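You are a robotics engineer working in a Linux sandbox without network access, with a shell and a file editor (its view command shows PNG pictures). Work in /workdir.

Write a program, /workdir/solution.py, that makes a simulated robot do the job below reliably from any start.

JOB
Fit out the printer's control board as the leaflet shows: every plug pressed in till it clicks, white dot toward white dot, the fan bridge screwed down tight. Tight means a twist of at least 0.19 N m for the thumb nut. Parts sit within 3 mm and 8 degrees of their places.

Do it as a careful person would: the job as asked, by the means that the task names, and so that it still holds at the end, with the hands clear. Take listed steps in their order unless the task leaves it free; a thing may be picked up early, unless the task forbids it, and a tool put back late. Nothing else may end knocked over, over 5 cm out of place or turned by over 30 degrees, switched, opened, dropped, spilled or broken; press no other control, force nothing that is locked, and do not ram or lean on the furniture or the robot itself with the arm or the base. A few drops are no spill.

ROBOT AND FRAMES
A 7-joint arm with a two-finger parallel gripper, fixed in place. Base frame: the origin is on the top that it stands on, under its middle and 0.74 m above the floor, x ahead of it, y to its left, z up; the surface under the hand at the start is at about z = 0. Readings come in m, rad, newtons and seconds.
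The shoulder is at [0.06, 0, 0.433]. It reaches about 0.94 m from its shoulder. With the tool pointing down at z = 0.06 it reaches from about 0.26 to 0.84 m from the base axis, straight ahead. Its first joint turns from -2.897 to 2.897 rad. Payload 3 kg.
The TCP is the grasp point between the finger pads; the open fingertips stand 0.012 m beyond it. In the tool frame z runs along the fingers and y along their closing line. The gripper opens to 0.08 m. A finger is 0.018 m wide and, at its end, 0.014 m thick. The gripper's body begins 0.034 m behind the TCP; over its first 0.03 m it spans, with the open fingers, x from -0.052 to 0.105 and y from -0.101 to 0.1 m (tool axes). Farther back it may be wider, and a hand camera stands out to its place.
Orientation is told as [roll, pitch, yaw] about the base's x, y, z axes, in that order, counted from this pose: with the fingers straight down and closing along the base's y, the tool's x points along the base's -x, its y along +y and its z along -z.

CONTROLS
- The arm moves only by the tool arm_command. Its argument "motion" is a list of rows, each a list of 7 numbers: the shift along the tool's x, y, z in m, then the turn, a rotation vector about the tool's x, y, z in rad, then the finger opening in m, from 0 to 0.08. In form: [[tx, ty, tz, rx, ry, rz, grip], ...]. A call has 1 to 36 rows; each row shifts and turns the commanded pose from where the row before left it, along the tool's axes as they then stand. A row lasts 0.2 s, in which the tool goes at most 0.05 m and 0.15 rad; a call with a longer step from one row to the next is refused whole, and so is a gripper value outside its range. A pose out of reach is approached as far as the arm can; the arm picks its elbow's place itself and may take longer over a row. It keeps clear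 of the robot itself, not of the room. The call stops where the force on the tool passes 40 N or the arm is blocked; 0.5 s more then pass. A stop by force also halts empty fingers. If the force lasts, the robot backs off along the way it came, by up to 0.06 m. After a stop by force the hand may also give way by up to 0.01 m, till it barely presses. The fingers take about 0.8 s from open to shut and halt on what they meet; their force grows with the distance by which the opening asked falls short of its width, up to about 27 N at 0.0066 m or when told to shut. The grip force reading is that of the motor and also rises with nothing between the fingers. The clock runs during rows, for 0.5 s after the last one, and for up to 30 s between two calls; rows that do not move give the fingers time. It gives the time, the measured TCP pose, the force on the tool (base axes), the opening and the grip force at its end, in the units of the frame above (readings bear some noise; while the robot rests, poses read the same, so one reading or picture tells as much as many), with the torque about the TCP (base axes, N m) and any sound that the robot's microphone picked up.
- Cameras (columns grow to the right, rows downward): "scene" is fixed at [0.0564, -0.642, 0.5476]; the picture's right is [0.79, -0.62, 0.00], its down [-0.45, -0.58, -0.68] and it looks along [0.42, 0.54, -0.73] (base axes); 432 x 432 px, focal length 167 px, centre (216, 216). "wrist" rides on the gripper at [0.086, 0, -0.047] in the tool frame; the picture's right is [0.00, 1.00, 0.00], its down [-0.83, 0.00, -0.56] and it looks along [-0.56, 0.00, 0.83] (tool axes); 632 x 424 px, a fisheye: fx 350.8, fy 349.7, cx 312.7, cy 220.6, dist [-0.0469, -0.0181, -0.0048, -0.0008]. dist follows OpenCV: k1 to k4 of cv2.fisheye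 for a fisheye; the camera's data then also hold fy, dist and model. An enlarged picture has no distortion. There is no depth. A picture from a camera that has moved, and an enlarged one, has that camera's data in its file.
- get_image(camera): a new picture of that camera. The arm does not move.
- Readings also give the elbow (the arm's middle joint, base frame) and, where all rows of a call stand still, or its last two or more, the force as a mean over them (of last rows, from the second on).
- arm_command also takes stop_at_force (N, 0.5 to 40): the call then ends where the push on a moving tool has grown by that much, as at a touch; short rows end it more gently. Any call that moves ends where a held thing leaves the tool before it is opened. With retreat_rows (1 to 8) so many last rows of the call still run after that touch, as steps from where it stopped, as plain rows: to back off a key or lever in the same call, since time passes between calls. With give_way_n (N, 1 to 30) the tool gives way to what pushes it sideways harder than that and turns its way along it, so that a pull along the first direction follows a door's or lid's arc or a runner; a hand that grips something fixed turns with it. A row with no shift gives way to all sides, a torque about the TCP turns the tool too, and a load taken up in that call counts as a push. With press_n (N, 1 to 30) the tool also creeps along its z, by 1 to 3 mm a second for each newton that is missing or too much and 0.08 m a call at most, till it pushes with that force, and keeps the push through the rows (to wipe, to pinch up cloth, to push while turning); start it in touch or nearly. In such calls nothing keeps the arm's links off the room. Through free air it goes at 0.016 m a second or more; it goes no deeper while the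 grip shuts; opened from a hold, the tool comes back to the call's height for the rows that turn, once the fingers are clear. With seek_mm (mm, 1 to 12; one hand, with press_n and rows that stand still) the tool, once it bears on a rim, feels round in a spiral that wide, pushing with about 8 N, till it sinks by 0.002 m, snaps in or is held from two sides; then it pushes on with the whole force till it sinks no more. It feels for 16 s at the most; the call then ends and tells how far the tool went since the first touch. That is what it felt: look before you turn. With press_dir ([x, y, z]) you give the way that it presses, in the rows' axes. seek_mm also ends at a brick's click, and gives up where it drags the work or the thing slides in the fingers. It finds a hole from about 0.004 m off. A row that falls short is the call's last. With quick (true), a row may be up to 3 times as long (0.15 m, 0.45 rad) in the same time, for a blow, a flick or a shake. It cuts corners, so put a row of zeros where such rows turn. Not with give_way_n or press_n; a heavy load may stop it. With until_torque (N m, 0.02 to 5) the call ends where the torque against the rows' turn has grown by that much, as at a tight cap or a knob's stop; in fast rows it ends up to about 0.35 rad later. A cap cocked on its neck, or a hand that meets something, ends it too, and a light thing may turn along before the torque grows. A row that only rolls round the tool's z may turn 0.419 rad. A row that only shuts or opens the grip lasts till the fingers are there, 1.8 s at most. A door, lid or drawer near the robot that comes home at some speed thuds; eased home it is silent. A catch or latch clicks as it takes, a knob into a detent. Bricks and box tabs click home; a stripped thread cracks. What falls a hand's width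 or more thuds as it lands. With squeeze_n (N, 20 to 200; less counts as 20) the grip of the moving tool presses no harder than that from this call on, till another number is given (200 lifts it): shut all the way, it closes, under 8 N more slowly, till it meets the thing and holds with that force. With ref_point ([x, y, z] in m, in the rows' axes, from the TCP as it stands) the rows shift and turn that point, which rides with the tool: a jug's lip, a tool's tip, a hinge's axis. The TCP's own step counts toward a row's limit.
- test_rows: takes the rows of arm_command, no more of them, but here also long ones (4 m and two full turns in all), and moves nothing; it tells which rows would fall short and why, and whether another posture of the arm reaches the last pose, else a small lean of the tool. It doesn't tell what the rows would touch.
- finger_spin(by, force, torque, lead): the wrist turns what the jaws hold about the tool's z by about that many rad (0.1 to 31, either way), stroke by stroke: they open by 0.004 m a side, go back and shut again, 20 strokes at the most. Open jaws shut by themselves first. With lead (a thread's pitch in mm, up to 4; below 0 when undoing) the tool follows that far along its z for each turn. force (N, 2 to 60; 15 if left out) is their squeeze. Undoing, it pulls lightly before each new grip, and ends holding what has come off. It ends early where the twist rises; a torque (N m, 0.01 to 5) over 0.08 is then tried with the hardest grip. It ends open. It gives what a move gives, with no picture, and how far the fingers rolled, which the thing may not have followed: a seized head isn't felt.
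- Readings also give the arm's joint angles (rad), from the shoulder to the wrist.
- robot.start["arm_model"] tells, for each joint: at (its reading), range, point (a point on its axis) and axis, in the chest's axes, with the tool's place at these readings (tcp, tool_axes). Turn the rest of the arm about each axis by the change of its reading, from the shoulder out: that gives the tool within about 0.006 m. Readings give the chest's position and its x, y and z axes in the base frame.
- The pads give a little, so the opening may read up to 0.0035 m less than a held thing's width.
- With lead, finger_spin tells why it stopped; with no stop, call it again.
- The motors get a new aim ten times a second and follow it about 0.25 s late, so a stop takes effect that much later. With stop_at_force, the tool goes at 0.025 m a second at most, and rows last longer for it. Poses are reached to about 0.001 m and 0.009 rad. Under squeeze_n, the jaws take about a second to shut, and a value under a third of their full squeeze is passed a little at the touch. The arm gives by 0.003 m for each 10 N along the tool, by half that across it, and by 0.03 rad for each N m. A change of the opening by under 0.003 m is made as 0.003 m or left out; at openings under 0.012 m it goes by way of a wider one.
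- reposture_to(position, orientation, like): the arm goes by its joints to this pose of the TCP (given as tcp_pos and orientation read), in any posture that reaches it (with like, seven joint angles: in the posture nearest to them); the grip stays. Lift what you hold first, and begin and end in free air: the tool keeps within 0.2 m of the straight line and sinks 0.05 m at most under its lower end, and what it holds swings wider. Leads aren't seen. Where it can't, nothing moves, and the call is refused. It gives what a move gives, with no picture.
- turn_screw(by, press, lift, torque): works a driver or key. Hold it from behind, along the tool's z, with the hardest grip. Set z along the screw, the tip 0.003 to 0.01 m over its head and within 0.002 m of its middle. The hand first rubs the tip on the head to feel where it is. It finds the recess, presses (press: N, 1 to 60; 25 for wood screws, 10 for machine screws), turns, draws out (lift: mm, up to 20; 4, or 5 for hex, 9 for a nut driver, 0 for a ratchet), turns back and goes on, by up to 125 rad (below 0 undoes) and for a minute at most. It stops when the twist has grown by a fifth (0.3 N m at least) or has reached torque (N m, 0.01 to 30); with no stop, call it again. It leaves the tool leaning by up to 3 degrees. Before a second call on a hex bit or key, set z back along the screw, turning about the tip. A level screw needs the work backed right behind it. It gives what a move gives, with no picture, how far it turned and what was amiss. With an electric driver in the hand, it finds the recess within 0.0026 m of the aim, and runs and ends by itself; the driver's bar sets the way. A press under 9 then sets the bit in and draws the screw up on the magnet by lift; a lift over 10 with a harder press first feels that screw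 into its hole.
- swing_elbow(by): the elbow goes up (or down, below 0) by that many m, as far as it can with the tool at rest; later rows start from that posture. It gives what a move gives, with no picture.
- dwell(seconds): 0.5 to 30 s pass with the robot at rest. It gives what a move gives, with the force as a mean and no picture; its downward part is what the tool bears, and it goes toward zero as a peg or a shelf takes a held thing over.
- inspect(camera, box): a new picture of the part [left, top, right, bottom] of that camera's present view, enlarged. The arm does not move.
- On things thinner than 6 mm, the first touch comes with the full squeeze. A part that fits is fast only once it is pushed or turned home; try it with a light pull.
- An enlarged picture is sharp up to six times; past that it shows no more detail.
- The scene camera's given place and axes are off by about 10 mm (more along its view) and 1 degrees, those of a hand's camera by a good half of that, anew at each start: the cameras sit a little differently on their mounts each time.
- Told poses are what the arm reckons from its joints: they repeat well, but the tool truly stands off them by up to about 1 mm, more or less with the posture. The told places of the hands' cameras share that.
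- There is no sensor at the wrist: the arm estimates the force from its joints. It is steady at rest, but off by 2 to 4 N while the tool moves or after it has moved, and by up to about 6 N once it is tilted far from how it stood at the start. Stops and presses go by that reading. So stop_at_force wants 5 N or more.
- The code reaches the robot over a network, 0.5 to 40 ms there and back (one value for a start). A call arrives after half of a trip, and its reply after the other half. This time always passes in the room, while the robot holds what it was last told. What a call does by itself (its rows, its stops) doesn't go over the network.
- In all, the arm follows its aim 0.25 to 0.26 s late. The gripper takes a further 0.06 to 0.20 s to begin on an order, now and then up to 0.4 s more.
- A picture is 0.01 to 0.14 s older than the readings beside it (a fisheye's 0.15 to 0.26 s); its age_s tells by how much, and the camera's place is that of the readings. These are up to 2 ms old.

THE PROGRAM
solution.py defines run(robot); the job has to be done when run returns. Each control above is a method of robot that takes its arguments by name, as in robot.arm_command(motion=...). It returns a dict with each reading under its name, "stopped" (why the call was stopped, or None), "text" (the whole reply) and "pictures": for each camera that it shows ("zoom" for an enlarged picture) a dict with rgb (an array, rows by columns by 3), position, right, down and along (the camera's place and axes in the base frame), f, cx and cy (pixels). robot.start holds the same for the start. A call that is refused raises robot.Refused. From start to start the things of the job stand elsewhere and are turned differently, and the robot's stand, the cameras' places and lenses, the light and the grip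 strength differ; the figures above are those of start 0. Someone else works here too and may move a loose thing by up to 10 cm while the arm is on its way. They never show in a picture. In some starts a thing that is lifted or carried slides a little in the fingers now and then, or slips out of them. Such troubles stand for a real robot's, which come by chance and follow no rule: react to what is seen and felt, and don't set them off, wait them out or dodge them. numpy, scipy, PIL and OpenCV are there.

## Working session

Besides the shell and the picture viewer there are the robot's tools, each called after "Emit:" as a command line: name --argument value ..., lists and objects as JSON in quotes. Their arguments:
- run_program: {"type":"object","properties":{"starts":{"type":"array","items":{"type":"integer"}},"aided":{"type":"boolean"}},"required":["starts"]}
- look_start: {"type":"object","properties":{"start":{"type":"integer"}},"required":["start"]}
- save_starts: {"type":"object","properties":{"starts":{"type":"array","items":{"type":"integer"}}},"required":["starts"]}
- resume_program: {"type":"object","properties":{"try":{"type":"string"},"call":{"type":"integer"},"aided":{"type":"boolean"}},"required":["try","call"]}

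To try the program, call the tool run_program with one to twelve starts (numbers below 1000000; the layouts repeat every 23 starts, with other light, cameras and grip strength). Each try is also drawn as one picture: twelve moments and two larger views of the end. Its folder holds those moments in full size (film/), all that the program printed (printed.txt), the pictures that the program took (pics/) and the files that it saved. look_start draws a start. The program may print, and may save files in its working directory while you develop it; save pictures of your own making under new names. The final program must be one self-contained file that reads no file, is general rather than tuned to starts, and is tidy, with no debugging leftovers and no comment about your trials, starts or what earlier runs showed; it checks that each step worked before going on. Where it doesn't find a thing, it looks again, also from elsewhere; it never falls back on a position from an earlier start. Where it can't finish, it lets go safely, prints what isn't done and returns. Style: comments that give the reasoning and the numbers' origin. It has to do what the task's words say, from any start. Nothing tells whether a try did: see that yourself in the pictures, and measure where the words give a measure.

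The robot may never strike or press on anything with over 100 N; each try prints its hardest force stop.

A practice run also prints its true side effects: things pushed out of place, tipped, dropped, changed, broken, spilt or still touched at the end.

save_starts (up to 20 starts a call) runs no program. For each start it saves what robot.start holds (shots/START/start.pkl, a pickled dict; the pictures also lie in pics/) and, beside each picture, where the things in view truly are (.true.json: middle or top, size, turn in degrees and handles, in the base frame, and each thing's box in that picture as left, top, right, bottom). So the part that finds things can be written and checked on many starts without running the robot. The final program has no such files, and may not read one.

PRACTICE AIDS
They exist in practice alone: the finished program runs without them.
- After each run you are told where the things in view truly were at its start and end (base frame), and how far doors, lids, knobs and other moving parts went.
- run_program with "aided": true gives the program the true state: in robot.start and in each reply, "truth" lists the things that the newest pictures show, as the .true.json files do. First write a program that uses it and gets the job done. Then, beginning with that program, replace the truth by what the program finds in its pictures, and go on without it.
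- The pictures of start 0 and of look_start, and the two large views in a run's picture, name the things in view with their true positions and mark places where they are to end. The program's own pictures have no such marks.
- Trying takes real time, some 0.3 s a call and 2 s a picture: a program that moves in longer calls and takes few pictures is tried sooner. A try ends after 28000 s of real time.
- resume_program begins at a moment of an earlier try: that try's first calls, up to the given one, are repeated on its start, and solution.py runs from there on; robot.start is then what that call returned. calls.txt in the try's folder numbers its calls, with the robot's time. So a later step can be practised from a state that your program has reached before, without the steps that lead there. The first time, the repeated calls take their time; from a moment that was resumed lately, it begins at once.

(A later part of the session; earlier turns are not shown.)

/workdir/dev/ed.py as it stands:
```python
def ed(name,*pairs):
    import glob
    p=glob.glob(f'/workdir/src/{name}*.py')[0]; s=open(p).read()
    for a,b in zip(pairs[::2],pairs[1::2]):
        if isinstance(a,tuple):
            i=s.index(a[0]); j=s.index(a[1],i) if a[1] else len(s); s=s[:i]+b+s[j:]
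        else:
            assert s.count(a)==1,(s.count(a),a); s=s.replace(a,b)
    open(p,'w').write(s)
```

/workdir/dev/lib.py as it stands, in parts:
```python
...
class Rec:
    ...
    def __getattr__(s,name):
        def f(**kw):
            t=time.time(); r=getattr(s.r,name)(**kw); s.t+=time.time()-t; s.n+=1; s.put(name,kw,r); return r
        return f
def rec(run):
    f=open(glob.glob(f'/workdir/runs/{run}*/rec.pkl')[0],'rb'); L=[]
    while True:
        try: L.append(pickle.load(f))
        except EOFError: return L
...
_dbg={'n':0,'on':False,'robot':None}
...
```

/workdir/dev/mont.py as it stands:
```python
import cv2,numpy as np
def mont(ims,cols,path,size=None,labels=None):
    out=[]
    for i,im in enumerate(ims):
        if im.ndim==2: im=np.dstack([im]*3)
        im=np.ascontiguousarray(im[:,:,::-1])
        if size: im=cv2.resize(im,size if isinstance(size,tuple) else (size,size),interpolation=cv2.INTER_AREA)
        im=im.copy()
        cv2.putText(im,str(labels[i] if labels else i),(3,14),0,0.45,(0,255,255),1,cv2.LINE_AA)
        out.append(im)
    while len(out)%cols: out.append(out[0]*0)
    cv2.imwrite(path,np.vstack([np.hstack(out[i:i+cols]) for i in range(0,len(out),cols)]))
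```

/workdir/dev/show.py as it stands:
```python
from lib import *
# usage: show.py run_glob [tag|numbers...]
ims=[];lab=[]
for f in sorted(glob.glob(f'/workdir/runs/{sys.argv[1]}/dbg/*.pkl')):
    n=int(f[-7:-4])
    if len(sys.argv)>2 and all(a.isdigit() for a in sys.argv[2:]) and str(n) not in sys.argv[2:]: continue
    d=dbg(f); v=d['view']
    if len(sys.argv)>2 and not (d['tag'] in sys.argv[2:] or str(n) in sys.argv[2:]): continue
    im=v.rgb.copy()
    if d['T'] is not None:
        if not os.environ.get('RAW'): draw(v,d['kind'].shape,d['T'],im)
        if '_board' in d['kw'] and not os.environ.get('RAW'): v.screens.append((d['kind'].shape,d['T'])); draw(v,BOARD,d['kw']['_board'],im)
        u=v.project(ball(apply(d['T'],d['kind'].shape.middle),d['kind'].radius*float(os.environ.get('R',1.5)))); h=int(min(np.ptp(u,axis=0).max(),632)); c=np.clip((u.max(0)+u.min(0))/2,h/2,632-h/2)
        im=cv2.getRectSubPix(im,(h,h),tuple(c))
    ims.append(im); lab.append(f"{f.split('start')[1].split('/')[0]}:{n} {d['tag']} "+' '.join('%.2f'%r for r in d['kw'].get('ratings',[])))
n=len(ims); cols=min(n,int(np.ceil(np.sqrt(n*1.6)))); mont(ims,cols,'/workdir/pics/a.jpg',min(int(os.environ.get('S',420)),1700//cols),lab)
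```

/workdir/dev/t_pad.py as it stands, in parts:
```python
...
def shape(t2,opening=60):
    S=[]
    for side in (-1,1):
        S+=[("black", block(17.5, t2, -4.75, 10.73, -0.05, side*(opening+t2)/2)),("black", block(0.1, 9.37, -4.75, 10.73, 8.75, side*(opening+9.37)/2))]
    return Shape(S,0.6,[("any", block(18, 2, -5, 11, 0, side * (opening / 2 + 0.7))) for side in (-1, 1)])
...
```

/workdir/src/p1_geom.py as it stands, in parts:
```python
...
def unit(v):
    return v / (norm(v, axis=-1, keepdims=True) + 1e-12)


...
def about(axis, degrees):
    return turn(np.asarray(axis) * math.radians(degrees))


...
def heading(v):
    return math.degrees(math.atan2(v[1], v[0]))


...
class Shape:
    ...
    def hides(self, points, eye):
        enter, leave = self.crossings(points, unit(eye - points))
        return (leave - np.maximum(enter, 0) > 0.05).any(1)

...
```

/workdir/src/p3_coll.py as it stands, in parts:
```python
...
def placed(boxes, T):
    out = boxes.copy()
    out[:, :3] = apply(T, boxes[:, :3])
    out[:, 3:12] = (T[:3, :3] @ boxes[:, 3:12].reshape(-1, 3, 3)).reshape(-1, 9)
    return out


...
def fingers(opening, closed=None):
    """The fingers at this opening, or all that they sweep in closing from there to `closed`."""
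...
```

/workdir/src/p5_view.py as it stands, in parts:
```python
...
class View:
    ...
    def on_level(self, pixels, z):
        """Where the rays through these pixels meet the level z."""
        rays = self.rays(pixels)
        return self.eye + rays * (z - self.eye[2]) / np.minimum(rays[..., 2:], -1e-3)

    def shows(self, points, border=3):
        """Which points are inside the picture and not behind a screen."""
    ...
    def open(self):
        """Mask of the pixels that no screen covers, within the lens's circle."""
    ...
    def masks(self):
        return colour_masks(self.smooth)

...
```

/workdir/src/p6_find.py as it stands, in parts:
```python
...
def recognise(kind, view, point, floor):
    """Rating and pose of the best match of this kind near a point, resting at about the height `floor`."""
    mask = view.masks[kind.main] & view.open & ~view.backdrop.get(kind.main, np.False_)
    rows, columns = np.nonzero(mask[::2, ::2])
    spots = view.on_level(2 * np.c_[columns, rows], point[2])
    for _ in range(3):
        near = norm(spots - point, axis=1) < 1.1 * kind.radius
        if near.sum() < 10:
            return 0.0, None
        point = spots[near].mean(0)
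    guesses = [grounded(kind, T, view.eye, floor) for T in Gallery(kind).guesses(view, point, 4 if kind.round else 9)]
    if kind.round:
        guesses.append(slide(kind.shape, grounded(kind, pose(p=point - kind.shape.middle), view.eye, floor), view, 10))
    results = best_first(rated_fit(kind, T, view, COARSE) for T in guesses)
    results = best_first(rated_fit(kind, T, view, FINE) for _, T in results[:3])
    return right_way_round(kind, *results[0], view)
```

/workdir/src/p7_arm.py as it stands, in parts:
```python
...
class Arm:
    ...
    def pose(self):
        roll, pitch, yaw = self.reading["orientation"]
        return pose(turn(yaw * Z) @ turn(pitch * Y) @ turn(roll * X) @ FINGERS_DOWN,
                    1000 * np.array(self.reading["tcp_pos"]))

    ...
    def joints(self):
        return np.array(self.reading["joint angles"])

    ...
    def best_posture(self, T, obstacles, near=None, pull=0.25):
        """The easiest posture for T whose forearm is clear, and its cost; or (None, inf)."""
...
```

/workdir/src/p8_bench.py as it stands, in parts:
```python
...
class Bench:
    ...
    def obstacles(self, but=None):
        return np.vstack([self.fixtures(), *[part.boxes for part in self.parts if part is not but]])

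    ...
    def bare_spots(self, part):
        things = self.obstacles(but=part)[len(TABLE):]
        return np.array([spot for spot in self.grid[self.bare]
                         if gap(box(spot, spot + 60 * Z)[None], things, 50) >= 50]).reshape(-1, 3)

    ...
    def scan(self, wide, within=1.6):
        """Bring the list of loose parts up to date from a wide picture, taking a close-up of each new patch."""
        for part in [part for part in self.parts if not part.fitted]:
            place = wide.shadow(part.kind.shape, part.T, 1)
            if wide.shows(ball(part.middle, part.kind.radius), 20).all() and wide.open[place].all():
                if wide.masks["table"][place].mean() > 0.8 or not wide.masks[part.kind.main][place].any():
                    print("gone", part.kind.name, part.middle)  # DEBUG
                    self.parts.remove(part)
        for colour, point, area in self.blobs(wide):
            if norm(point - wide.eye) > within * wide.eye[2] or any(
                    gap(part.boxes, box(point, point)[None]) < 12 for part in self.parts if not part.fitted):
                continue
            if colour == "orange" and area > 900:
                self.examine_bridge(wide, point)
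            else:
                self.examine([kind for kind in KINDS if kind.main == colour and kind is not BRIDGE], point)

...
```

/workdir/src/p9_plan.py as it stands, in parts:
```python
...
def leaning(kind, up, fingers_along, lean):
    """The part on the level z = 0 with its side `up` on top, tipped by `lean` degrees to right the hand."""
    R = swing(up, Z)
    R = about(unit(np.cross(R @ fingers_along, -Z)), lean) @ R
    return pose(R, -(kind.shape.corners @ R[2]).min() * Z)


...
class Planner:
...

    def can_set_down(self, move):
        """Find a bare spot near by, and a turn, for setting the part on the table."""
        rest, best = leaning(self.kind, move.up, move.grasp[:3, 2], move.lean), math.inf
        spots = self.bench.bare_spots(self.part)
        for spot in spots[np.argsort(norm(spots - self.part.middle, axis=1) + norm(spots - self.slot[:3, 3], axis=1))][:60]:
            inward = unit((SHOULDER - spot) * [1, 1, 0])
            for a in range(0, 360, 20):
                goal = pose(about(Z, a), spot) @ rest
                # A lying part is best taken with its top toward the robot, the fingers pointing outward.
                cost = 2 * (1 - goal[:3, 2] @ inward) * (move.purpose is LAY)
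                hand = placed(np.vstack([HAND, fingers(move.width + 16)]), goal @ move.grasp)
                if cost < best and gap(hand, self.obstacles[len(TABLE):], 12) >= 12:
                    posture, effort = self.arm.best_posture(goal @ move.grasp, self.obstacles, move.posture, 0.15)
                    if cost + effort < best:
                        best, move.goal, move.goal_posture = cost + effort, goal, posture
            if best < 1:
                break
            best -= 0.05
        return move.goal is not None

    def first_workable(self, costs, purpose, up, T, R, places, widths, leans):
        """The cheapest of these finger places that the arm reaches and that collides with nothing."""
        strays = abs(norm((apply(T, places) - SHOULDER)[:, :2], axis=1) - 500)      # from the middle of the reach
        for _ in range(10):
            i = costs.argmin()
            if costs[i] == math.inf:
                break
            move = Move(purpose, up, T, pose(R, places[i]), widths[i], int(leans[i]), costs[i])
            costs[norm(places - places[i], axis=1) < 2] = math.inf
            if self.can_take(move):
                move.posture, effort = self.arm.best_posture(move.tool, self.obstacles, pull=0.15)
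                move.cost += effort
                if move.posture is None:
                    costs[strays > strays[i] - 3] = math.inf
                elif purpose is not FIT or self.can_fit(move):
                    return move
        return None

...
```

Emit:
run_program --starts '[0,3]' --aided true

```text
start 0: the program ran to its end; ended at 71 s after 63 calls; force stops 0; side effects: none; picture: runs/014_start0/film.png
truly, at the start (base frame, m): fan bridge middle [0.331, -0.376, 0.007], turned -45.0 degrees; white spacer middle [0.411, -0.045, 0.017], turned -120.0 degrees; white spacer middle [0.495, -0.465, 0.017], turned 52.0 degrees; blue motor driver middle [0.222, -0.271, 0.008], turned 120.0 degrees; blue motor driver middle [0.339, -0.178, 0.011], turned 153.0 degrees; blue motor driver middle [0.293, -0.046, 0.008], turned -70.0 degrees; blue motor driver middle [0.171, -0.203, 0.014], turned -59.0 degrees; gold motor driver middle [0.371, -0.142, 0.009], turned 135.0 degrees; green terminal plug middle [0.233, -0.466, 0.008], turned 148.0 degrees; green terminal plug middle [0.577, -0.649, 0.008], turned -82.0 degrees; green terminal plug middle [0.288, -0.58, 0.008], turned -158.0 degrees; red fuse middle [0.477, -0.518, 0.003], turned -81.0 degrees; yellow fuse middle [0.536, -0.25, 0.003], turned 57.0 degrees; orange relay middle [0.245, 0.028, 0.009], turned 149.0 degrees; wireless module middle [0.694, -0.477, 0.026], turned -50.0 degrees; teal firmware stick middle [0.625, -0.502, 0.027], turned -50.0 degrees
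truly, at the end (base frame, m): fan bridge middle [0.331, -0.376, 0.007], turned -45.0 degrees; white spacer middle [0.495, -0.465, 0.017], turned 52.0 degrees; blue motor driver middle [0.222, -0.271, 0.008], turned 120.0 degrees; blue motor driver middle [0.188, -0.355, 0.008], turned 120.0 degrees; green terminal plug middle [0.233, -0.466, 0.008], turned 148.0 degrees; green terminal plug middle [0.577, -0.649, 0.008], turned -82.0 degrees; green terminal plug middle [0.288, -0.58, 0.008], turned -158.0 degrees; red fuse middle [0.477, -0.518, 0.003], turned -81.0 degrees; wireless module middle [0.694, -0.477, 0.026], turned -50.0 degrees; teal firmware stick middle [0.625, -0.502, 0.027], turned -50.0 degrees; thumb nut middle [0.118, -0.389, 0.007], turned 56.0 degrees; thumb nut middle [0.33, -0.478, 0.007], turned 105.0 degrees; driver holder middle [0.157, -0.161, 0.006], turned -48.0 degrees

start 3: the program ran to its end; ended at 63 s after 57 calls; force stops 0; side effects: none; picture: runs/014_start3/film.png
truly, at the start (base frame, m): fan bridge middle [0.383, 0.151, 0.007], turned 3.0 degrees; white spacer middle [0.395, 0.092, 0.017], turned 43.0 degrees; white spacer middle [0.517, 0.418, 0.017], turned 123.0 degrees; blue motor driver middle [0.368, 0.383, 0.012], turned 175.0 degrees; blue motor driver middle [0.348, 0.058, 0.008], turned -81.0 degrees; blue motor driver middle [0.239, 0.401, 0.008], turned 105.0 degrees; blue motor driver middle [0.148, 0.414, 0.008], turned -130.0 degrees; gold motor driver middle [0.274, 0.321, 0.012], turned -93.0 degrees; green terminal plug middle [0.546, 0.017, 0.008], turned 0.0 degrees; green terminal plug middle [0.521, 0.378, 0.012], turned 17.0 degrees; green terminal plug middle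 [0.62, 0.323, 0.014], turned 139.0 degrees; red fuse middle [0.566, 0.269, 0.009], turned -174.0 degrees; yellow fuse middle [0.785, 0.244, 0.003], turned -28.0 degrees; orange relay middle [0.285, 0.064, 0.009], turned 125.0 degrees; wireless module middle [0.73, 0.305, 0.026], turned 0.0 degrees; teal firmware stick middle [0.705, 0.235, 0.027], turned 0.0 degrees
truly, at the end (base frame, m): fan bridge middle [0.383, 0.151, 0.007], turned 3.0 degrees; white spacer middle [0.517, 0.418, 0.017], turned 123.0 degrees; blue motor driver middle [0.189, 0.482, 0.008], turned -100.0 degrees; blue motor driver middle [0.239, 0.401, 0.008], turned 105.0 degrees; blue motor driver middle [0.148, 0.414, 0.008], turned -130.0 degrees; gold motor driver middle [0.274, 0.321, 0.012], turned -93.0 degrees; green terminal plug middle [0.521, 0.378, 0.012], turned 17.0 degrees; green terminal plug middle [0.62, 0.323, 0.014], turned 139.0 degrees; orange relay middle [0.285, 0.064, 0.009], turned 125.0 degrees; wireless module middle [0.73, 0.305, 0.026], turned 0.0 degrees; teal firmware stick middle [0.705, 0.235, 0.027], turned 0.0 degrees; thumb nut middle [0.262, 0.238, 0.007], turned 9.0 degrees; thumb nut middle [0.712, 0.168, 0.007], turned 48.0 degrees; driver holder middle [0.14, 0.27, 0.006], turned 0.0 degrees; leaflet middle [0.496, 0.577, 0.133], turned -3.0 degrees
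```

```bash
cd /workdir && tail -n +11 runs/014_start0/log.txt | cut -c1-260; tail -25 runs/014_start3/log.txt | cut -c1-260; cd dev; python show.py '014*' refit held
```

```text
[11 c14] pads  score=0.76 off=[ 0.87 -0.51  0.45]
[12 c14] mount  x=[ 2.26 -2.69  4.61  2.64  2.47 -2.8  -0.01 -0.13  0.38 -1.51] rms=0.38
holder 0.9714285714285714 0.5883668177135875 [ 2.91  0.79 -0.    0.    0.   -0.01]
[13 c18] examine blue driver [293.8 -48.4   8.7] up [ 1.    0.03 -0.08] ratings=[1.43 0.58]
[14 c19] examine blue driver [ 173.1 -204.2   20.4] up [ 0.07  1.   -0.03] ratings=[1.46 0.64]
[15 c20] examine blue driver [ 221.4 -273.3    9.6] up [-0.48 -0.85 -0.2 ] ratings=[1.21 0.41]
[16 c21] examine blue driver [ 339.6 -179.7   12.6] up [ 0.93 -0.32 -0.17] ratings=[1.46 0.6 ]
[17 c22] examine thumb nut [ 119.  -389.     8.9] up [-0.01  0.    1.  ] ratings=[1.34 0.65 0.59]
[18 c23] examine gold driver [ 369.8 -144.7   12.8] up [-0.58  0.79 -0.18] ratings=[1.47 1.17 0.99]
[19 c24] examine yellow fuse [ 534.8 -251.9    4.8] up [-1.    0.   -0.01] ratings=[1.53 0.93 0.75]
[20 c25] examine red fuse [ 346.7 -364.4   11.9] up [-0.12  0.49 -0.86] ratings=[0.61]
[21 c26] examine relay [245.6  25.5   9.7] up [ 1.   -0.01  0.01] ratings=[1.52]
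[22 c27] bridge fan bridge [ 331.1 -378.     6.4] up [-0.    0.01  1.  ] ratings=[1.72]
[23 c28] examine spacer [410.7 -47.4  18.4] up [0.01 0.   1.  ] ratings=[1.67]
holder 0.9407142857142858 0.44426011500037244 [-1.65  0.12  0.   -0.   -0.    0.01]
[24 c32] pocket wireless module [ 694.4 -477.8   26. ] up [-0.  0.  1.] ratings=[1.21]
[25 c33] pocket firmware stick [ 624.4 -503.2   26.8] up [-0.  0.  1.] ratings=[1.73]
gone wireless module [ 694.43 -477.81   26.04]
[26 c34] examine thumb nut [ 331.2 -477.8    7.5] up [0.   0.01 1.  ] ratings=[1.3  0.66 0.61]
[27 c35] examine green plug [ 576.7 -647.4   11.6] up [1.   0.01 0.  ] ratings=[1.65]
[28 c36] examine green plug [ 291.7 -578.5   13. ] up [1.   0.01 0.01] ratings=[1.57]
[29 c37] examine green plug [ 236.3 -466.    11.5] up [ 1. -0.  0.] ratings=[1.54]
[30 c38] examine red fuse [ 476.8 -518.3    1.5] up [-1.    0.07 -0.04] ratings=[1.75]
[31 c39] examine spacer [ 495.6 -465.1   17.4] up [-0.  0.  1.] ratings=[1.58]
[32 c39] plan blue driver purpose=lay cost=12.25 lean=0 width=22.9 opening=28.9 tcp=[11.83 -3.63 11.45] up=[-0.09 -0.17 -0.98] d=[436.86  40.6 ]
[33 c43] refit blue driver [ 339.2 -178.8   11.1] up [ 0.94 -0.3  -0.15] ratings=[1.43 1.43] dot=0 change=[-0.68  0.91 -0.41  0.74  1.47  0.14] settle=-0.13
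[34 c43] plan blue driver purpose=lay cost=11.97 lean=0 width=22.9 opening=28.9 tcp=[10.01 -2.81 11.45] up=[-0.11 -0.15 -0.98] d=[1.22 1.54]
[35 c45] down  stopped=None off=[-0.    0.31 -0.56] force=[-0.3 -0.6  0.7]
[36 c46] grip  width=22.2 want=22.9 force=[-0.3 -0.8  0.8] ff=27.5
[37 c51] held blue driver [ 186.7 -357.1   23.9] up [ 1.   -0.01 -0.  ] ratings=[1.28] change=[ 0.82  0.46 -0.22  0.44  0.24  1.31]
[38 c52] set  lean=0 stopped=None off=[0.18 0.32 0.43] force=[ 0.5 -1.3 -0.3]
[39 c54] plan blue driver purpose=stand cost=9.1 lean=5 width=13.6 opening=29.6 tcp=[ 8.68 -1.   26.81] up=[-0.41 -0.   -0.91] d=[21.66 91.34]
[40 c63] refit blue driver [ 187.9 -356.4    8.3] up [ 1. -0.  0.] ratings=[0. 0.] dot=0 change=[0. 0. 0. 0. 0. 0.] settle=0.0
Traceback (most recent call last):
  File "solution.py", line 11, in run
    j.fit_part(k,x,y,h)
    ~~~~~~~~~~^^^^^^^^^
  File "/workdir/src/pa_job.py", line 133, in fit_part
    move = self.approach(part, slot)
  File "/workdir/src/pa_job.py", line 44, in approach
    raise Mishap(f"the {part.kind.name} isn't where it was")
lib.Mishap: the blue driver isn't where it was
[31 c43] refit blue driver [367.3 382.6  12. ] up [ 1.   -0.   -0.09] ratings=[1.45 1.45] dot=0 change=[ 0.12 -1.36 -0.06  0.29  0.17 -0.25] settle=-0.3
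[32 c43] plan blue driver purpose=lay cost=10.65 lean=0 width=22.9 opening=32.9 tcp=[ 8.9  -0.   11.45] up=[ 0.   -0.09 -1.  ] d=[1.43 0.31]
[33 c45] down  stopped=None off=[-0.09  0.    0.25] force=[-1.1 -2.3 -0.2]
[34 c46] grip  width=22.3 want=22.9 force=[-1.5 -1.4 -0.3] ff=27.3
[35 c51] held blue driver [189.7 481.   24.1] up [ 1.    0.02 -0.  ] ratings=[1.63] change=[ 0.08  0.64 -0.76  0.15 -0.93  0.45]
[36 c52] set  lean=0 stopped=None off=[-0.19  0.44  0.69] force=[-1.4 -1.9  0. ]
[37 c54] plan blue driver purpose=stand cost=8.19 lean=1 width=13.7 opening=29.7 tcp=[ 9.15 -1.   25.39] up=[-0.5   0.   -0.87] d=[19.64 94.65]
Traceback (most recent call last):
  File "solution.py", line 11, in run
    j.fit_part(k,x,y,h)
    ~~~~~~~~~~^^^^^^^^^
  File "/workdir/src/pa_job.py", line 133, in fit_part
    move = self.approach(part, slot)
  File "/workdir/src/pa_job.py", line 36, in approach
    self.go_above(move.tool, move.posture, height)
    ~~~~~~~~~~~~~^^^^^^^^^^^^^^^^^^^^^^^^^^^^^^^^^
  File "/workdir/src/pa_job.py", line 20, in go_above
    self.arm.travel(goal, options[norm(options - posture, axis=1).argmin()])
    ~~~~~~~~~~~~~~~^^^^^^^^^^^^^^^^^^^^^^^^^^^^^^^^^^^^^^^^^^^^^^^^^^^^^^^^^
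  File "/workdir/src/p7_arm.py", line 158, in travel
    self.follow(path, goal)
    ~~~~~~~~~~~^^^^^^^^^^^^
  File "/workdir/src/p7_arm.py", line 171, in follow
    raise Mishap(stopped)
lib.Mishap: it found no way there; nothing moved
```

View /workdir/pics/a.jpg

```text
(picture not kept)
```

```bash
cd /workdir/dev && python - <<'EOF'
from lib import *
for r,a in(('014_start0',39),('014_start3',50)):
    L=rec(r)
    for i,(n,kw,x) in list(enumerate(L))[a:]:
        if n=='reposture_to': print(i,np.array(kw['position'])*1000,np.array(kw['like']),'got',np.array(x['joint angles']),x['t'],x['stopped'])
        elif n=='arm_command': print(i,'   rows',len(kw['motion']),np.array(x['joint angles']),x['t'])
print(L[46][2]['text']); print(L[46][2].keys())
EOF
tail -3 ../runs/014_start3/calls.txt | cut -c1-400
```

```text
40 [ 343.25 -183.92   88.37] [-1.18  0.49  0.35  2.78 -0.45 -0.04 -2.58] got [-1.18  0.49  0.33  2.77 -0.55 -0.04 -2.51] 43.5 None
41 [ 337.95 -180.48   53.28] [-1.03  0.61  0.2   2.74 -0.45 -0.15 -2.58] got [-1.03  0.62  0.18  2.73 -0.55 -0.14 -2.5 ] 44.4 None
42    rows 1 [-1.03  0.61  0.18  2.73 -0.55 -0.14 -2.5 ] 45.4
44    rows 1 [-1.02  0.63  0.18  2.71 -0.55 -0.11 -2.49] 47.3
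45    rows 9 [-0.95  0.73  0.12  2.66 -0.54 -0.17 -2.49] 49.6
46    rows 1 [-0.95  0.72  0.12  2.66 -0.54 -0.17 -2.49] 50.7
47    rows 3 [-1.02  0.63  0.17  2.71 -0.56 -0.12 -2.48] 51.8
48 [ 342.84 -182.35   88.92] [-1.22  0.49  0.37  2.76 -0.54  0.02 -2.5 ] got [-1.25  0.49  0.39  2.76 -0.57  0.03 -2.48] 52.9 None
49 [ 185.23 -357.97   85.77] [-2.09  0.6   0.63  2.61  0.14  0.22 -2.18] got [-2.12  0.61  0.64  2.62  0.08  0.21 -2.14] 55.0 None
50 [ 185.23 -357.97   33.26] [-2.    0.77  0.51  2.54  0.08  0.12 -2.18] got [-2.01  0.78  0.52  2.54  0.04  0.12 -2.15] 56.0 None
52    rows 8 [-1.99  0.83  0.49  2.51  0.03  0.1  -2.15] 58.2
53    rows 1 [-1.99  0.83  0.49  2.51  0.03  0.1  -2.15] 59.2
54    rows 3 [-2.06  0.7   0.57  2.58  0.04  0.17 -2.13] 60.3
55 [ 185.89 -358.24   83.08] [-2.11  0.62  0.64  2.61  0.08  0.21 -2.14] got [-2.12  0.63  0.64  2.61  0.06  0.21 -2.12] 61.6 None
56 [ 185.1  -356.39   96.82] [-1.78  0.49  0.41  2.53  0.23  0.48 -1.9 ] got [-1.77  0.49  0.4   2.53  0.25  0.48 -1.92] 62.9 None
57 [ 184.32 -354.54  100.56] [-1.42  0.45  0.11  2.48  0.39  0.63 -1.74] got [-1.4   0.45  0.09  2.48  0.4   0.63 -1.74] 64.2 None
58 [ 182.75 -350.85   98.05] [-0.86  0.5  -0.39  2.46  0.76  0.74 -1.54] got [-0.87  0.5  -0.39  2.46  0.76  0.74 -1.53] 65.8 None
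59 [ 181.18 -347.16  100.53] [-0.5   0.52 -0.66  2.57  1.39  0.65 -1.66] got [-0.52  0.52 -0.64  2.57  1.39  0.64 -1.65] 67.3 None
60 [ 179.61 -343.46   83.02] [-0.01  0.81 -0.86  2.64  2.46  0.63 -1.98] got [ 0.02  0.83 -0.87  2.64  2.45  0.65 -1.95] 69.5 None
61 [ 179.61 -343.46   43.52] [-0.05  0.95 -0.78  2.58  2.55  0.7  -1.98] got [-0.02  0.97 -0.79  2.58  2.54  0.72 -1.95] 70.4 None
62    rows 1 [-0.02  0.97 -0.79  2.58  2.54  0.72 -1.95] 71.3
50 [190.01 481.35  32.15] [ 1.2   0.75  0.06  2.25 -0.27  0.15 -1.46] got [ 1.17  0.76  0.08  2.24 -0.34  0.15 -1.4 ] 55.7 None
52    rows 8 [ 1.21  0.8   0.04  2.21 -0.35  0.13 -1.37] 57.9
53    rows 1 [ 1.21  0.8   0.05  2.21 -0.35  0.15 -1.37] 58.8
54    rows 3 [ 1.19  0.68  0.07  2.27 -0.31  0.2  -1.41] 59.9
55 [190.17 482.41 122.62] [ 1.14  0.5   0.13  2.35 -0.26  0.31 -1.46] got [ 1.15  0.49  0.12  2.35 -0.24  0.31 -1.47] 61.4 None
56 [189.2  474.95 133.96] [ 1.82  0.52 -0.46  2.32  0.81  0.49 -1.46] got [ 1.77  0.5  -0.41  2.33  0.78  0.47 -1.43] 63.4 None
t: 50.2
tcp_pos: [0.366, 0.383, 0.0206]
orientation: [-0.094, -0.003, 1.484]
contact_force: [-1.5, -1.4, -0.3]
mean force: [-1.62, -1.66, -0.23]
wrist_torque: [0.0, -0.02, 0.03]
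width: 0.0223
finger_force: 27.3
joint angles: [1.016, 0.784, -0.108, 2.286, -0.127, 0.021, -0.415]
elbow: [0.216, 0.234, 0.5989]
joints allow a turn about the tool's z of: [3.491, -4.014]
chest position: [-0.0, -0.0, 0.4329]
chest axes: [[1.0, 0.0, 0.0], [0.0, 1.0, 0.0], [0.0, 0.0, 1.0]]
dict_keys(['stopped', 'text', 't', 'tcp_pos', 'orientation', 'contact_force', 'mean force', 'wrist_torque', 'width', 'finger_force', 'joint angles', 'elbow', "joints allow a turn about the tool's z of", 'chest position', 'chest axes', 'truth', 'pictures'])
54 59.9 s arm_command
55 61.4 s reposture_to
56 63.4 s reposture_to
```

```bash
cd /workdir/dev && python - <<'EOF'
from ed import ed
ed('p1','''        return (leave - np.maximum(enter, 0) > 0.05).any(1)''','''        return (np.minimum(leave, norm(eye - points, axis=1)[:, None]) - np.maximum(enter, 0) > 0.05).any(1)''')
ed('p6','''    mask = view.masks[kind.main] & view.open & ~view.backdrop.get(kind.main, np.False_)
    rows, columns = np.nonzero(mask[::2, ::2])
    spots = view.on_level(2 * np.c_[columns, rows], point[2])
''','''    mask = view.masks[kind.main] & ~view.backdrop.get(kind.main, np.False_)
    rows, columns = np.nonzero(mask[::3, ::3])
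    sight = unit(point - view.eye)
    rays = view.rays(3 * np.c_[columns, rows])
    spots = view.eye + rays * norm(point - view.eye) / (rays @ sight)[:, None]
    spots = spots[view.shows(spots)]
''')
ed('p9',('    def can_set_down','    def first_workable'),'''    def can_set_down(self, move):
        """Find a bare spot near by, and a turn, for setting the part on the table."""
        rest, best = leaning(self.kind, move.up, move.grasp[:3, 2], move.lean), math.inf
        grasps = [move.grasp]
        if move.purpose is LAY:     # it is to be taken next with the hand leaning far over its top end
            grasps.append(pose(about(Z, heading(move.up)) @ about(Y, 42) @ FINGERS_DOWN @ FLIPS[1],
                               12 * move.up + self.kind.height * Z))
        hand = np.vstack([placed(np.vstack([HAND, fingers(move.width + 16)]), grasp) for grasp in grasps])
        spots = self.bench.bare_spots(self.part)
        for spot in spots[np.argsort(norm(spots - self.part.middle, axis=1) + norm(spots - self.slot[:3, 3], axis=1))]:
            for a in range(0, 360, 20):
                goal = pose(about(Z, a), spot) @ rest
                if gap(placed(hand, goal), self.obstacles[len(TABLE):], 12) < 12:
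                    continue
                posture, cost = self.arm.best_posture(goal @ move.grasp, self.obstacles, move.posture, 0.15)
                if cost < best and move.purpose is LAY:
                    cost += self.arm.best_posture(goal @ grasps[1], self.obstacles, posture, 0.15)[1]
                if cost < best:
                    best, move.goal, move.goal_posture = cost, goal, posture
            if best < 0.8:
                break
            best -= 0.02        # each farther spot has to be better by that much
        return move.goal is not None

''')
ed('p8','''                if wide.masks["table"][place].mean() > 0.8 or not wide.masks[part.kind.main][place].any():''','''                if wide.masks["table"][place].mean() > 0.8:''')
p='lib.py'; s=open(p).read()
s=s.replace("""            t=time.time(); r=getattr(s.r,name)(**kw); s.t""","""            t=time.time()
            try: r=getattr(s.r,name)(**kw)
            except s.Refused as e: print('REFUSED',name,kw,'from',_dbg['arm'].joints.tolist(),e,flush=True); raise
            s.t""")
open(p,'w').write(s)
EOF
```

```text
(no output)
```

Emit:
run_program --starts '[0,3]'

```text
start 0: the program ran to its end; ended at 66 s after 58 calls; force stops 1, the hardest at 155 N; side effects: cb driver1 is still touched; picture: runs/015_start0/film.png
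truly, at the start (base frame, m): fan bridge middle [0.331, -0.376, 0.007], turned -45.0 degrees; white spacer middle [0.411, -0.045, 0.017], turned -120.0 degrees; white spacer middle [0.495, -0.465, 0.017], turned 52.0 degrees; blue motor driver middle [0.222, -0.271, 0.008], turned 120.0 degrees; blue motor driver middle [0.339, -0.178, 0.011], turned 153.0 degrees; blue motor driver middle [0.293, -0.046, 0.008], turned -70.0 degrees; blue motor driver middle [0.171, -0.203, 0.014], turned -59.0 degrees; gold motor driver middle [0.371, -0.142, 0.009], turned 135.0 degrees; green terminal plug middle [0.233, -0.466, 0.008], turned 148.0 degrees; green terminal plug middle [0.577, -0.649, 0.008], turned -82.0 degrees; green terminal plug middle [0.288, -0.58, 0.008], turned -158.0 degrees; red fuse middle [0.477, -0.518, 0.003], turned -81.0 degrees; yellow fuse middle [0.536, -0.25, 0.003], turned 57.0 degrees; orange relay middle [0.245, 0.028, 0.009], turned 149.0 degrees; wireless module middle [0.694, -0.477, 0.026], turned -50.0 degrees; teal firmware stick middle [0.625, -0.502, 0.027], turned -50.0 degrees
truly, at the end (base frame, m): fan bridge middle [0.331, -0.376, 0.007], turned -45.0 degrees; white spacer middle [0.411, -0.045, 0.017], turned -120.0 degrees; white spacer middle [0.495, -0.465, 0.017], turned 52.0 degrees; blue motor driver middle [0.222, -0.271, 0.008], turned 120.0 degrees; blue motor driver middle [0.508, 0.085, 0.268], turned -76.0 degrees; blue motor driver middle [0.293, -0.046, 0.008], turned -70.0 degrees; blue motor driver middle [0.171, -0.203, 0.014], turned -59.0 degrees; gold motor driver middle [0.371, -0.142, 0.009], turned 135.0 degrees; green terminal plug middle [0.233, -0.466, 0.008], turned 148.0 degrees; green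 terminal plug middle [0.577, -0.649, 0.008], turned -82.0 degrees; green terminal plug middle [0.288, -0.58, 0.008], turned -158.0 degrees; yellow fuse middle [0.536, -0.25, 0.003], turned 57.0 degrees; orange relay middle [0.245, 0.028, 0.009], turned 149.0 degrees; thumb nut middle [0.118, -0.389, 0.007], turned 56.0 degrees; thumb nut middle [0.33, -0.478, 0.007], turned 105.0 degrees; leaflet middle [0.667, -0.155, 0.133], turned -34.0 degrees

start 3: the program ran to its end; ended at 74 s after 67 calls; force stops 0; side effects: cb driver0 is still touched; picture: runs/015_start3/film.png
truly, at the start (base frame, m): fan bridge middle [0.383, 0.151, 0.007], turned 3.0 degrees; white spacer middle [0.395, 0.092, 0.017], turned 43.0 degrees; white spacer middle [0.517, 0.418, 0.017], turned 123.0 degrees; blue motor driver middle [0.368, 0.383, 0.012], turned 175.0 degrees; blue motor driver middle [0.348, 0.058, 0.008], turned -81.0 degrees; blue motor driver middle [0.239, 0.401, 0.008], turned 105.0 degrees; blue motor driver middle [0.148, 0.414, 0.008], turned -130.0 degrees; gold motor driver middle [0.274, 0.321, 0.012], turned -93.0 degrees; green terminal plug middle [0.546, 0.017, 0.008], turned 0.0 degrees; green terminal plug middle [0.521, 0.378, 0.012], turned 17.0 degrees; green terminal plug middle [0.62, 0.323, 0.014], turned 139.0 degrees; red fuse middle [0.566, 0.269, 0.009], turned -174.0 degrees; yellow fuse middle [0.785, 0.244, 0.003], turned -28.0 degrees; orange relay middle [0.285, 0.064, 0.009], turned 125.0 degrees; wireless module middle [0.73, 0.305, 0.026], turned 0.0 degrees; teal firmware stick middle [0.705, 0.235, 0.027], turned 0.0 degrees
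truly, at the end (base frame, m): fan bridge middle [0.383, 0.151, 0.007], turned 3.0 degrees; white spacer middle [0.517, 0.418, 0.017], turned 123.0 degrees; blue motor driver middle [0.185, 0.49, 0.091], turned -126.0 degrees; blue motor driver middle [0.239, 0.401, 0.008], turned 105.0 degrees; blue motor driver middle [0.148, 0.414, 0.008], turned -130.0 degrees; gold motor driver middle [0.274, 0.321, 0.012], turned -93.0 degrees; green terminal plug middle [0.521, 0.378, 0.012], turned 17.0 degrees; green terminal plug middle [0.62, 0.323, 0.014], turned 139.0 degrees; red fuse middle [0.566, 0.269, 0.009], turned -174.0 degrees; yellow fuse middle [0.785, 0.244, 0.003], turned -28.0 degrees; orange relay middle [0.285, 0.064, 0.009], turned 125.0 degrees; wireless module middle [0.73, 0.305, 0.026], turned 0.0 degrees; teal firmware stick middle [0.705, 0.235, 0.027], turned 0.0 degrees; thumb nut middle [0.262, 0.238, 0.007], turned 9.0 degrees; thumb nut middle [0.712, 0.168, 0.007], turned 48.0 degrees; driver holder middle [0.14, 0.27, 0.006], turned 0.0 degrees
```

```bash
cd /workdir; for s in 0 3; do echo == $s; sed -n '/ plan /,$p' runs/015_start$s/log.txt | cut -c1-420 | head -90; done
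```

```text
== 0
[32 c41] plan blue driver purpose=stand cost=8.96 lean=8 width=13.2 opening=19.2 tcp=[-0.   -9.75 26.29] up=[ 0.81 -0.08 -0.59] d=[432.8   96.08]
[33 c46] refit blue driver [ 339.3 -178.9   11.6] up [ 0.94 -0.28 -0.18] ratings=[0.98 1.52] dot=0 change=[-0.22 -0.54 -4.94 54.81 38.85 12.5 ] settle=-0.8
[34 c46] plan blue driver purpose=lay cost=11.24 lean=0 width=22.9 opening=38.9 tcp=[11.59 -2.84 11.45] up=[ 0.08  0.18 -0.98] d=[14.41 97.45]
[35 c51] refit blue driver [ 340.1 -178.3   11.1] up [ 0.92 -0.34 -0.18] ratings=[1.43 1.43] dot=0 change=[ 0.85  0.63  0.28 -2.92 -2.03 -0.48] settle=0.29
[36 c51] plan blue driver purpose=lay cost=11.28 lean=0 width=22.9 opening=32.9 tcp=[10.01 -2.81 11.45] up=[ 0.06  0.18 -0.98] d=[1.72 0.77]
[37 c53] down  stopped=None off=[ 0.04 -0.45 -0.31] force=[-0.2  0.2  2. ]
[38 c54] grip  width=22.2 want=22.9 force=[-0.2  0.4  2.1] ff=27.0
Traceback (most recent call last):
  File "solution.py", line 11, in run
    j.fit_part(k,x,y,h)
    ~~~~~~~~~~^^^^^^^^^
  File "/workdir/src/pa_job.py", line 137, in fit_part
    self.set_down(part, move)
    ~~~~~~~~~~~~~^^^^^^^^^^^^
  File "/workdir/src/pa_job.py", line 76, in set_down
    self.go_above(move.goal @ move.grasp, move.goal_posture, 15)
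    ~~~~~~~~~~~~~^^^^^^^^^^^^^^^^^^^^^^^^^^^^^^^^^^^^^^^^^^^^^^^
  File "/workdir/src/pa_job.py", line 20, in go_above
    self.arm.travel(goal, options[norm(options - posture, axis=1).argmin()])
    ~~~~~~~~~~~~~~~^^^^^^^^^^^^^^^^^^^^^^^^^^^^^^^^^^^^^^^^^^^^^^^^^^^^^^^^^
  File "/workdir/src/p7_arm.py", line 158, in travel
    self.follow(path, goal)
    ~~~~~~~~~~~^^^^^^^^^^^^
  File "/workdir/src/p7_arm.py", line 171, in follow
    raise Mishap(stopped)
lib.Mishap: the force on the tool passed its limit at 155 N (the readings are from after the stop); the commanded pose is now the measured one
== 3
[30 c39] plan blue driver purpose=lay cost=10.84 lean=0 width=22.9 opening=38.9 tcp=[ 9.6  -1.   11.45] up=[ 0.05 -0.1  -0.99] d=[449.74  90.99]
[31 c43] refit blue driver [367.4 382.5  12.1] up [ 1.   -0.02 -0.09] ratings=[1.51 1.51] dot=0 change=[-0.15 -2.65  0.15 -0.83  0.47 -0.18] settle=-0.77
[32 c43] plan blue driver purpose=lay cost=10.35 lean=0 width=22.9 opening=38.9 tcp=[ 8.9  -0.   11.45] up=[ 0.02 -0.09 -1.  ] d=[2.32 2.17]
[33 c45] down  stopped=None off=[-0.36 -0.33 -0.45] force=[-2.1 -1.9  0. ]
[34 c46] grip  width=22.3 want=22.9 force=[-0.9 -1.2 -1.3] ff=26.7
[35 c51] held blue driver [181.  496.8  22.9] up [1.   0.01 0.  ] ratings=[1.5] change=[ 0.28  0.68  0.32 -0.15 -0.91  0.42]
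[36 c52] set  lean=0 stopped=None off=[-0.15 -0.39  0.75] force=[-0.5 -1.4  1.1]
[37 c54] plan blue driver purpose=stand cost=6.43 lean=0 width=13.7 opening=29.7 tcp=[10.95 -1.   23.97] up=[ 0.81  0.   -0.59] d=[ 19.94 101.39]
[38 c60] refit blue driver [180.6 497.    8.6] up [ 1.   -0.   -0.08] ratings=[1.67 1.67] dot=0 change=[-0.72  0.45  1.22 -1.73 -3.98 -0.14] settle=-0.4
[39 c60] plan blue driver purpose=stand cost=6.56 lean=3 width=13.6 opening=29.6 tcp=[10.49 -1.   25.34] up=[ 0.79  0.   -0.61] d=[2.58 1.47]
[40 c62] down  stopped=None off=[-0.24 -0.25  0.27] force=[-6.1 -1.8 -2.5]
[41 c63] grip  width=13.3 want=13.6 force=[-6.1 -1.7 -2.3] ff=26.5
REFUSED reposture_to {'position': [0.17876800043278687, 0.4932275892353938, 0.10970286665008994], 'orientation': [-0.45289514873620396, -0.24877094956106116, 1.0162743799080742], 'like': [2.3001611250885654, 0.8012331767282452, -0.7643773033824912, 2.3148118975434713, 0.06348369119670183, 0.29770069770810004, 0.6620000000000035]} from [2.063, 0.73, -0.565, 2.162, -0.293, 0.611, 0.25] it found no way there; nothing mo
Traceback (most recent call last):
  File "solution.py", line 11, in run
    j.fit_part(k,x,y,h)
    ~~~~~~~~~~^^^^^^^^^
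  File "/workdir/src/pa_job.py", line 137, in fit_part
    self.set_down(part, move)
    ~~~~~~~~~~~~~^^^^^^^^^^^^
  File "/workdir/src/pa_job.py", line 76, in set_down
    self.go_above(move.goal @ move.grasp, move.goal_posture, 15)
    ~~~~~~~~~~~~~^^^^^^^^^^^^^^^^^^^^^^^^^^^^^^^^^^^^^^^^^^^^^^^
  File "/workdir/src/pa_job.py", line 20, in go_above
    self.arm.travel(goal, options[norm(options - posture, axis=1).argmin()])
    ~~~~~~~~~~~~~~~^^^^^^^^^^^^^^^^^^^^^^^^^^^^^^^^^^^^^^^^^^^^^^^^^^^^^^^^^
  File "/workdir/src/p7_arm.py", line 158, in travel
    self.follow(path, goal)
    ~~~~~~~~~~~^^^^^^^^^^^^
  File "/workdir/src/p7_arm.py", line 171, in follow
    raise Mishap(stopped)
lib.Mishap: it found no way there; nothing moved
```

```bash
cd /workdir/dev && cat > calls.py <<'EOF'
from lib import *
L=rec(sys.argv[1]); a=int(sys.argv[2]); b=int(sys.argv[3]) if len(sys.argv)>3 else 9999
for i,(n,kw,x) in list(enumerate(L))[a:b+1]:
    if n=='reposture_to': print(i,np.array(kw['position'])*1000,np.array(kw['like']),'got',np.array(x['joint angles']),np.array(x['tcp_pos'])*1000,x['t'],x['stopped'])
    elif 'tcp_pos' in x: print(i,'  ',n,len(kw.get('motion',[])),{k:v for k,v in kw.items() if k!='motion'},np.array(x['joint angles']),np.array(x['tcp_pos'])*1000,x['contact_force'],x['width'],x['t'],x['stopped'])
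EOF
python calls.py 015_start0 42; python -c "
import cv2; im=cv2.imread('/workdir/runs/015_start0/film.png'); print(im.shape); h=im.shape[0]; cv2.imwrite('/workdir/pics/a.jpg',im[int(h*.45):])"
```

```text
42 [ 420.46 -315.02  239.9 ] [-1.46  0.19  0.69  2.45  0.12  0.59 -0.66] got [-1.42  0.19  0.65  2.45  0.14  0.59 -0.67] [ 421.  -314.5  239.4] 42.5 None
43 [ 332.98 -193.09   86.95] [-2.25  1.08  0.85  2.73  0.04  0.19  1.02] got [-2.25  1.07  0.86  2.73  0.09  0.2   0.99] [ 332.7 -192.9   87. ] 45.5 None
44 [ 326.41 -188.44   58.24] [-2.22  1.14  0.77  2.69  0.01  0.16  0.98] got [-2.21  1.13  0.78  2.69  0.08  0.17  0.93] [ 326.7 -188.1   58.1] 46.3 None
45    arm_command 1 {} [-2.21  1.13  0.78  2.69  0.08  0.17  0.93] [ 326.6 -188.1   58.2] [1.1, -0.6, -1.2] 0.0461 47.2 None
47 [ 332.91 -192.27   87.17] [-2.25  1.07  0.86  2.73  0.1   0.2   0.98] got [-2.25  1.06  0.86  2.73  0.11  0.19  0.98] [ 332.7 -191.6   87.4] 48.9 None
48 [ 337.85 -187.74  102.3 ] [-1.81  0.64  0.83  2.74  0.01  0.23  0.74] got [-1.8   0.63  0.82  2.74  0.04  0.24  0.71] [ 337.8 -187.5  102.7] 50.3 None
49 [ 342.79 -183.2    87.42] [-1.16  0.49  0.37  2.8  -0.23 -0.07  0.38] got [-1.17  0.49  0.37  2.8  -0.29 -0.07  0.43] [ 343.3 -183.4   87.9] 52.1 None
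50 [ 337.14 -179.55   53.35] [-1.05  0.61  0.26  2.76 -0.24 -0.17  0.38] got [-1.05  0.61  0.25  2.76 -0.27 -0.17  0.4 ] [ 337.3 -179.9   53.2] 53.0 None
52    arm_command 1 {} [-1.02  0.63  0.23  2.76 -0.26 -0.2   0.4 ] [ 337.6 -178.8   49. ] [0.2, -0.9, -0.2] 0.033 54.7 None
53    arm_command 10 {'stop_at_force': 7.0} [-0.97  0.74  0.19  2.7  -0.25 -0.26  0.39] [ 338.  -178.9   21.2] [-0.2, 0.2, 2.0] 0.033 57.2 None
54    arm_command 1 {} [-0.97  0.74  0.19  2.7  -0.25 -0.26  0.39] [ 338.  -178.9   21.2] [-0.2, 0.4, 2.1] 0.0222 58.4 None
55    arm_command 3 {} [-1.02  0.64  0.23  2.75 -0.26 -0.2   0.4 ] [ 337.8 -179.1   48.2] [-0.9, -0.5, -0.2] 0.0222 59.5 None
56 [ 354.3  -189.44  281.48] [-0.69 -0.32  0.07  2.86  0.37  0.63  0.06] got [-0.71 -0.32  0.1   2.86  0.38  0.64  0.05] [ 354.  -188.9  281.1] 62.5 None
57 [439.04 -30.62 294.68] [ 0.11 -0.24 -0.19  2.72 -0.13  0.74 -0.46] got [ 0.1  -0.24 -0.18  2.72 -0.13  0.73 -0.46] [438.8 -30.5 294.5] 64.6 None
58 [523.78 128.2  277.88] [ 0.87  0.09 -0.5   2.43 -0.58  0.74 -1.1 ] got [ 0.54  0.04 -0.26  2.46 -0.46  0.8  -0.98] [507.7  88.1 277.8] 66.4 the force on the tool passed its limit at 155 N (the readings are from after the stop); the commanded pose is now the measured one
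(1000, 1280, 3)
```

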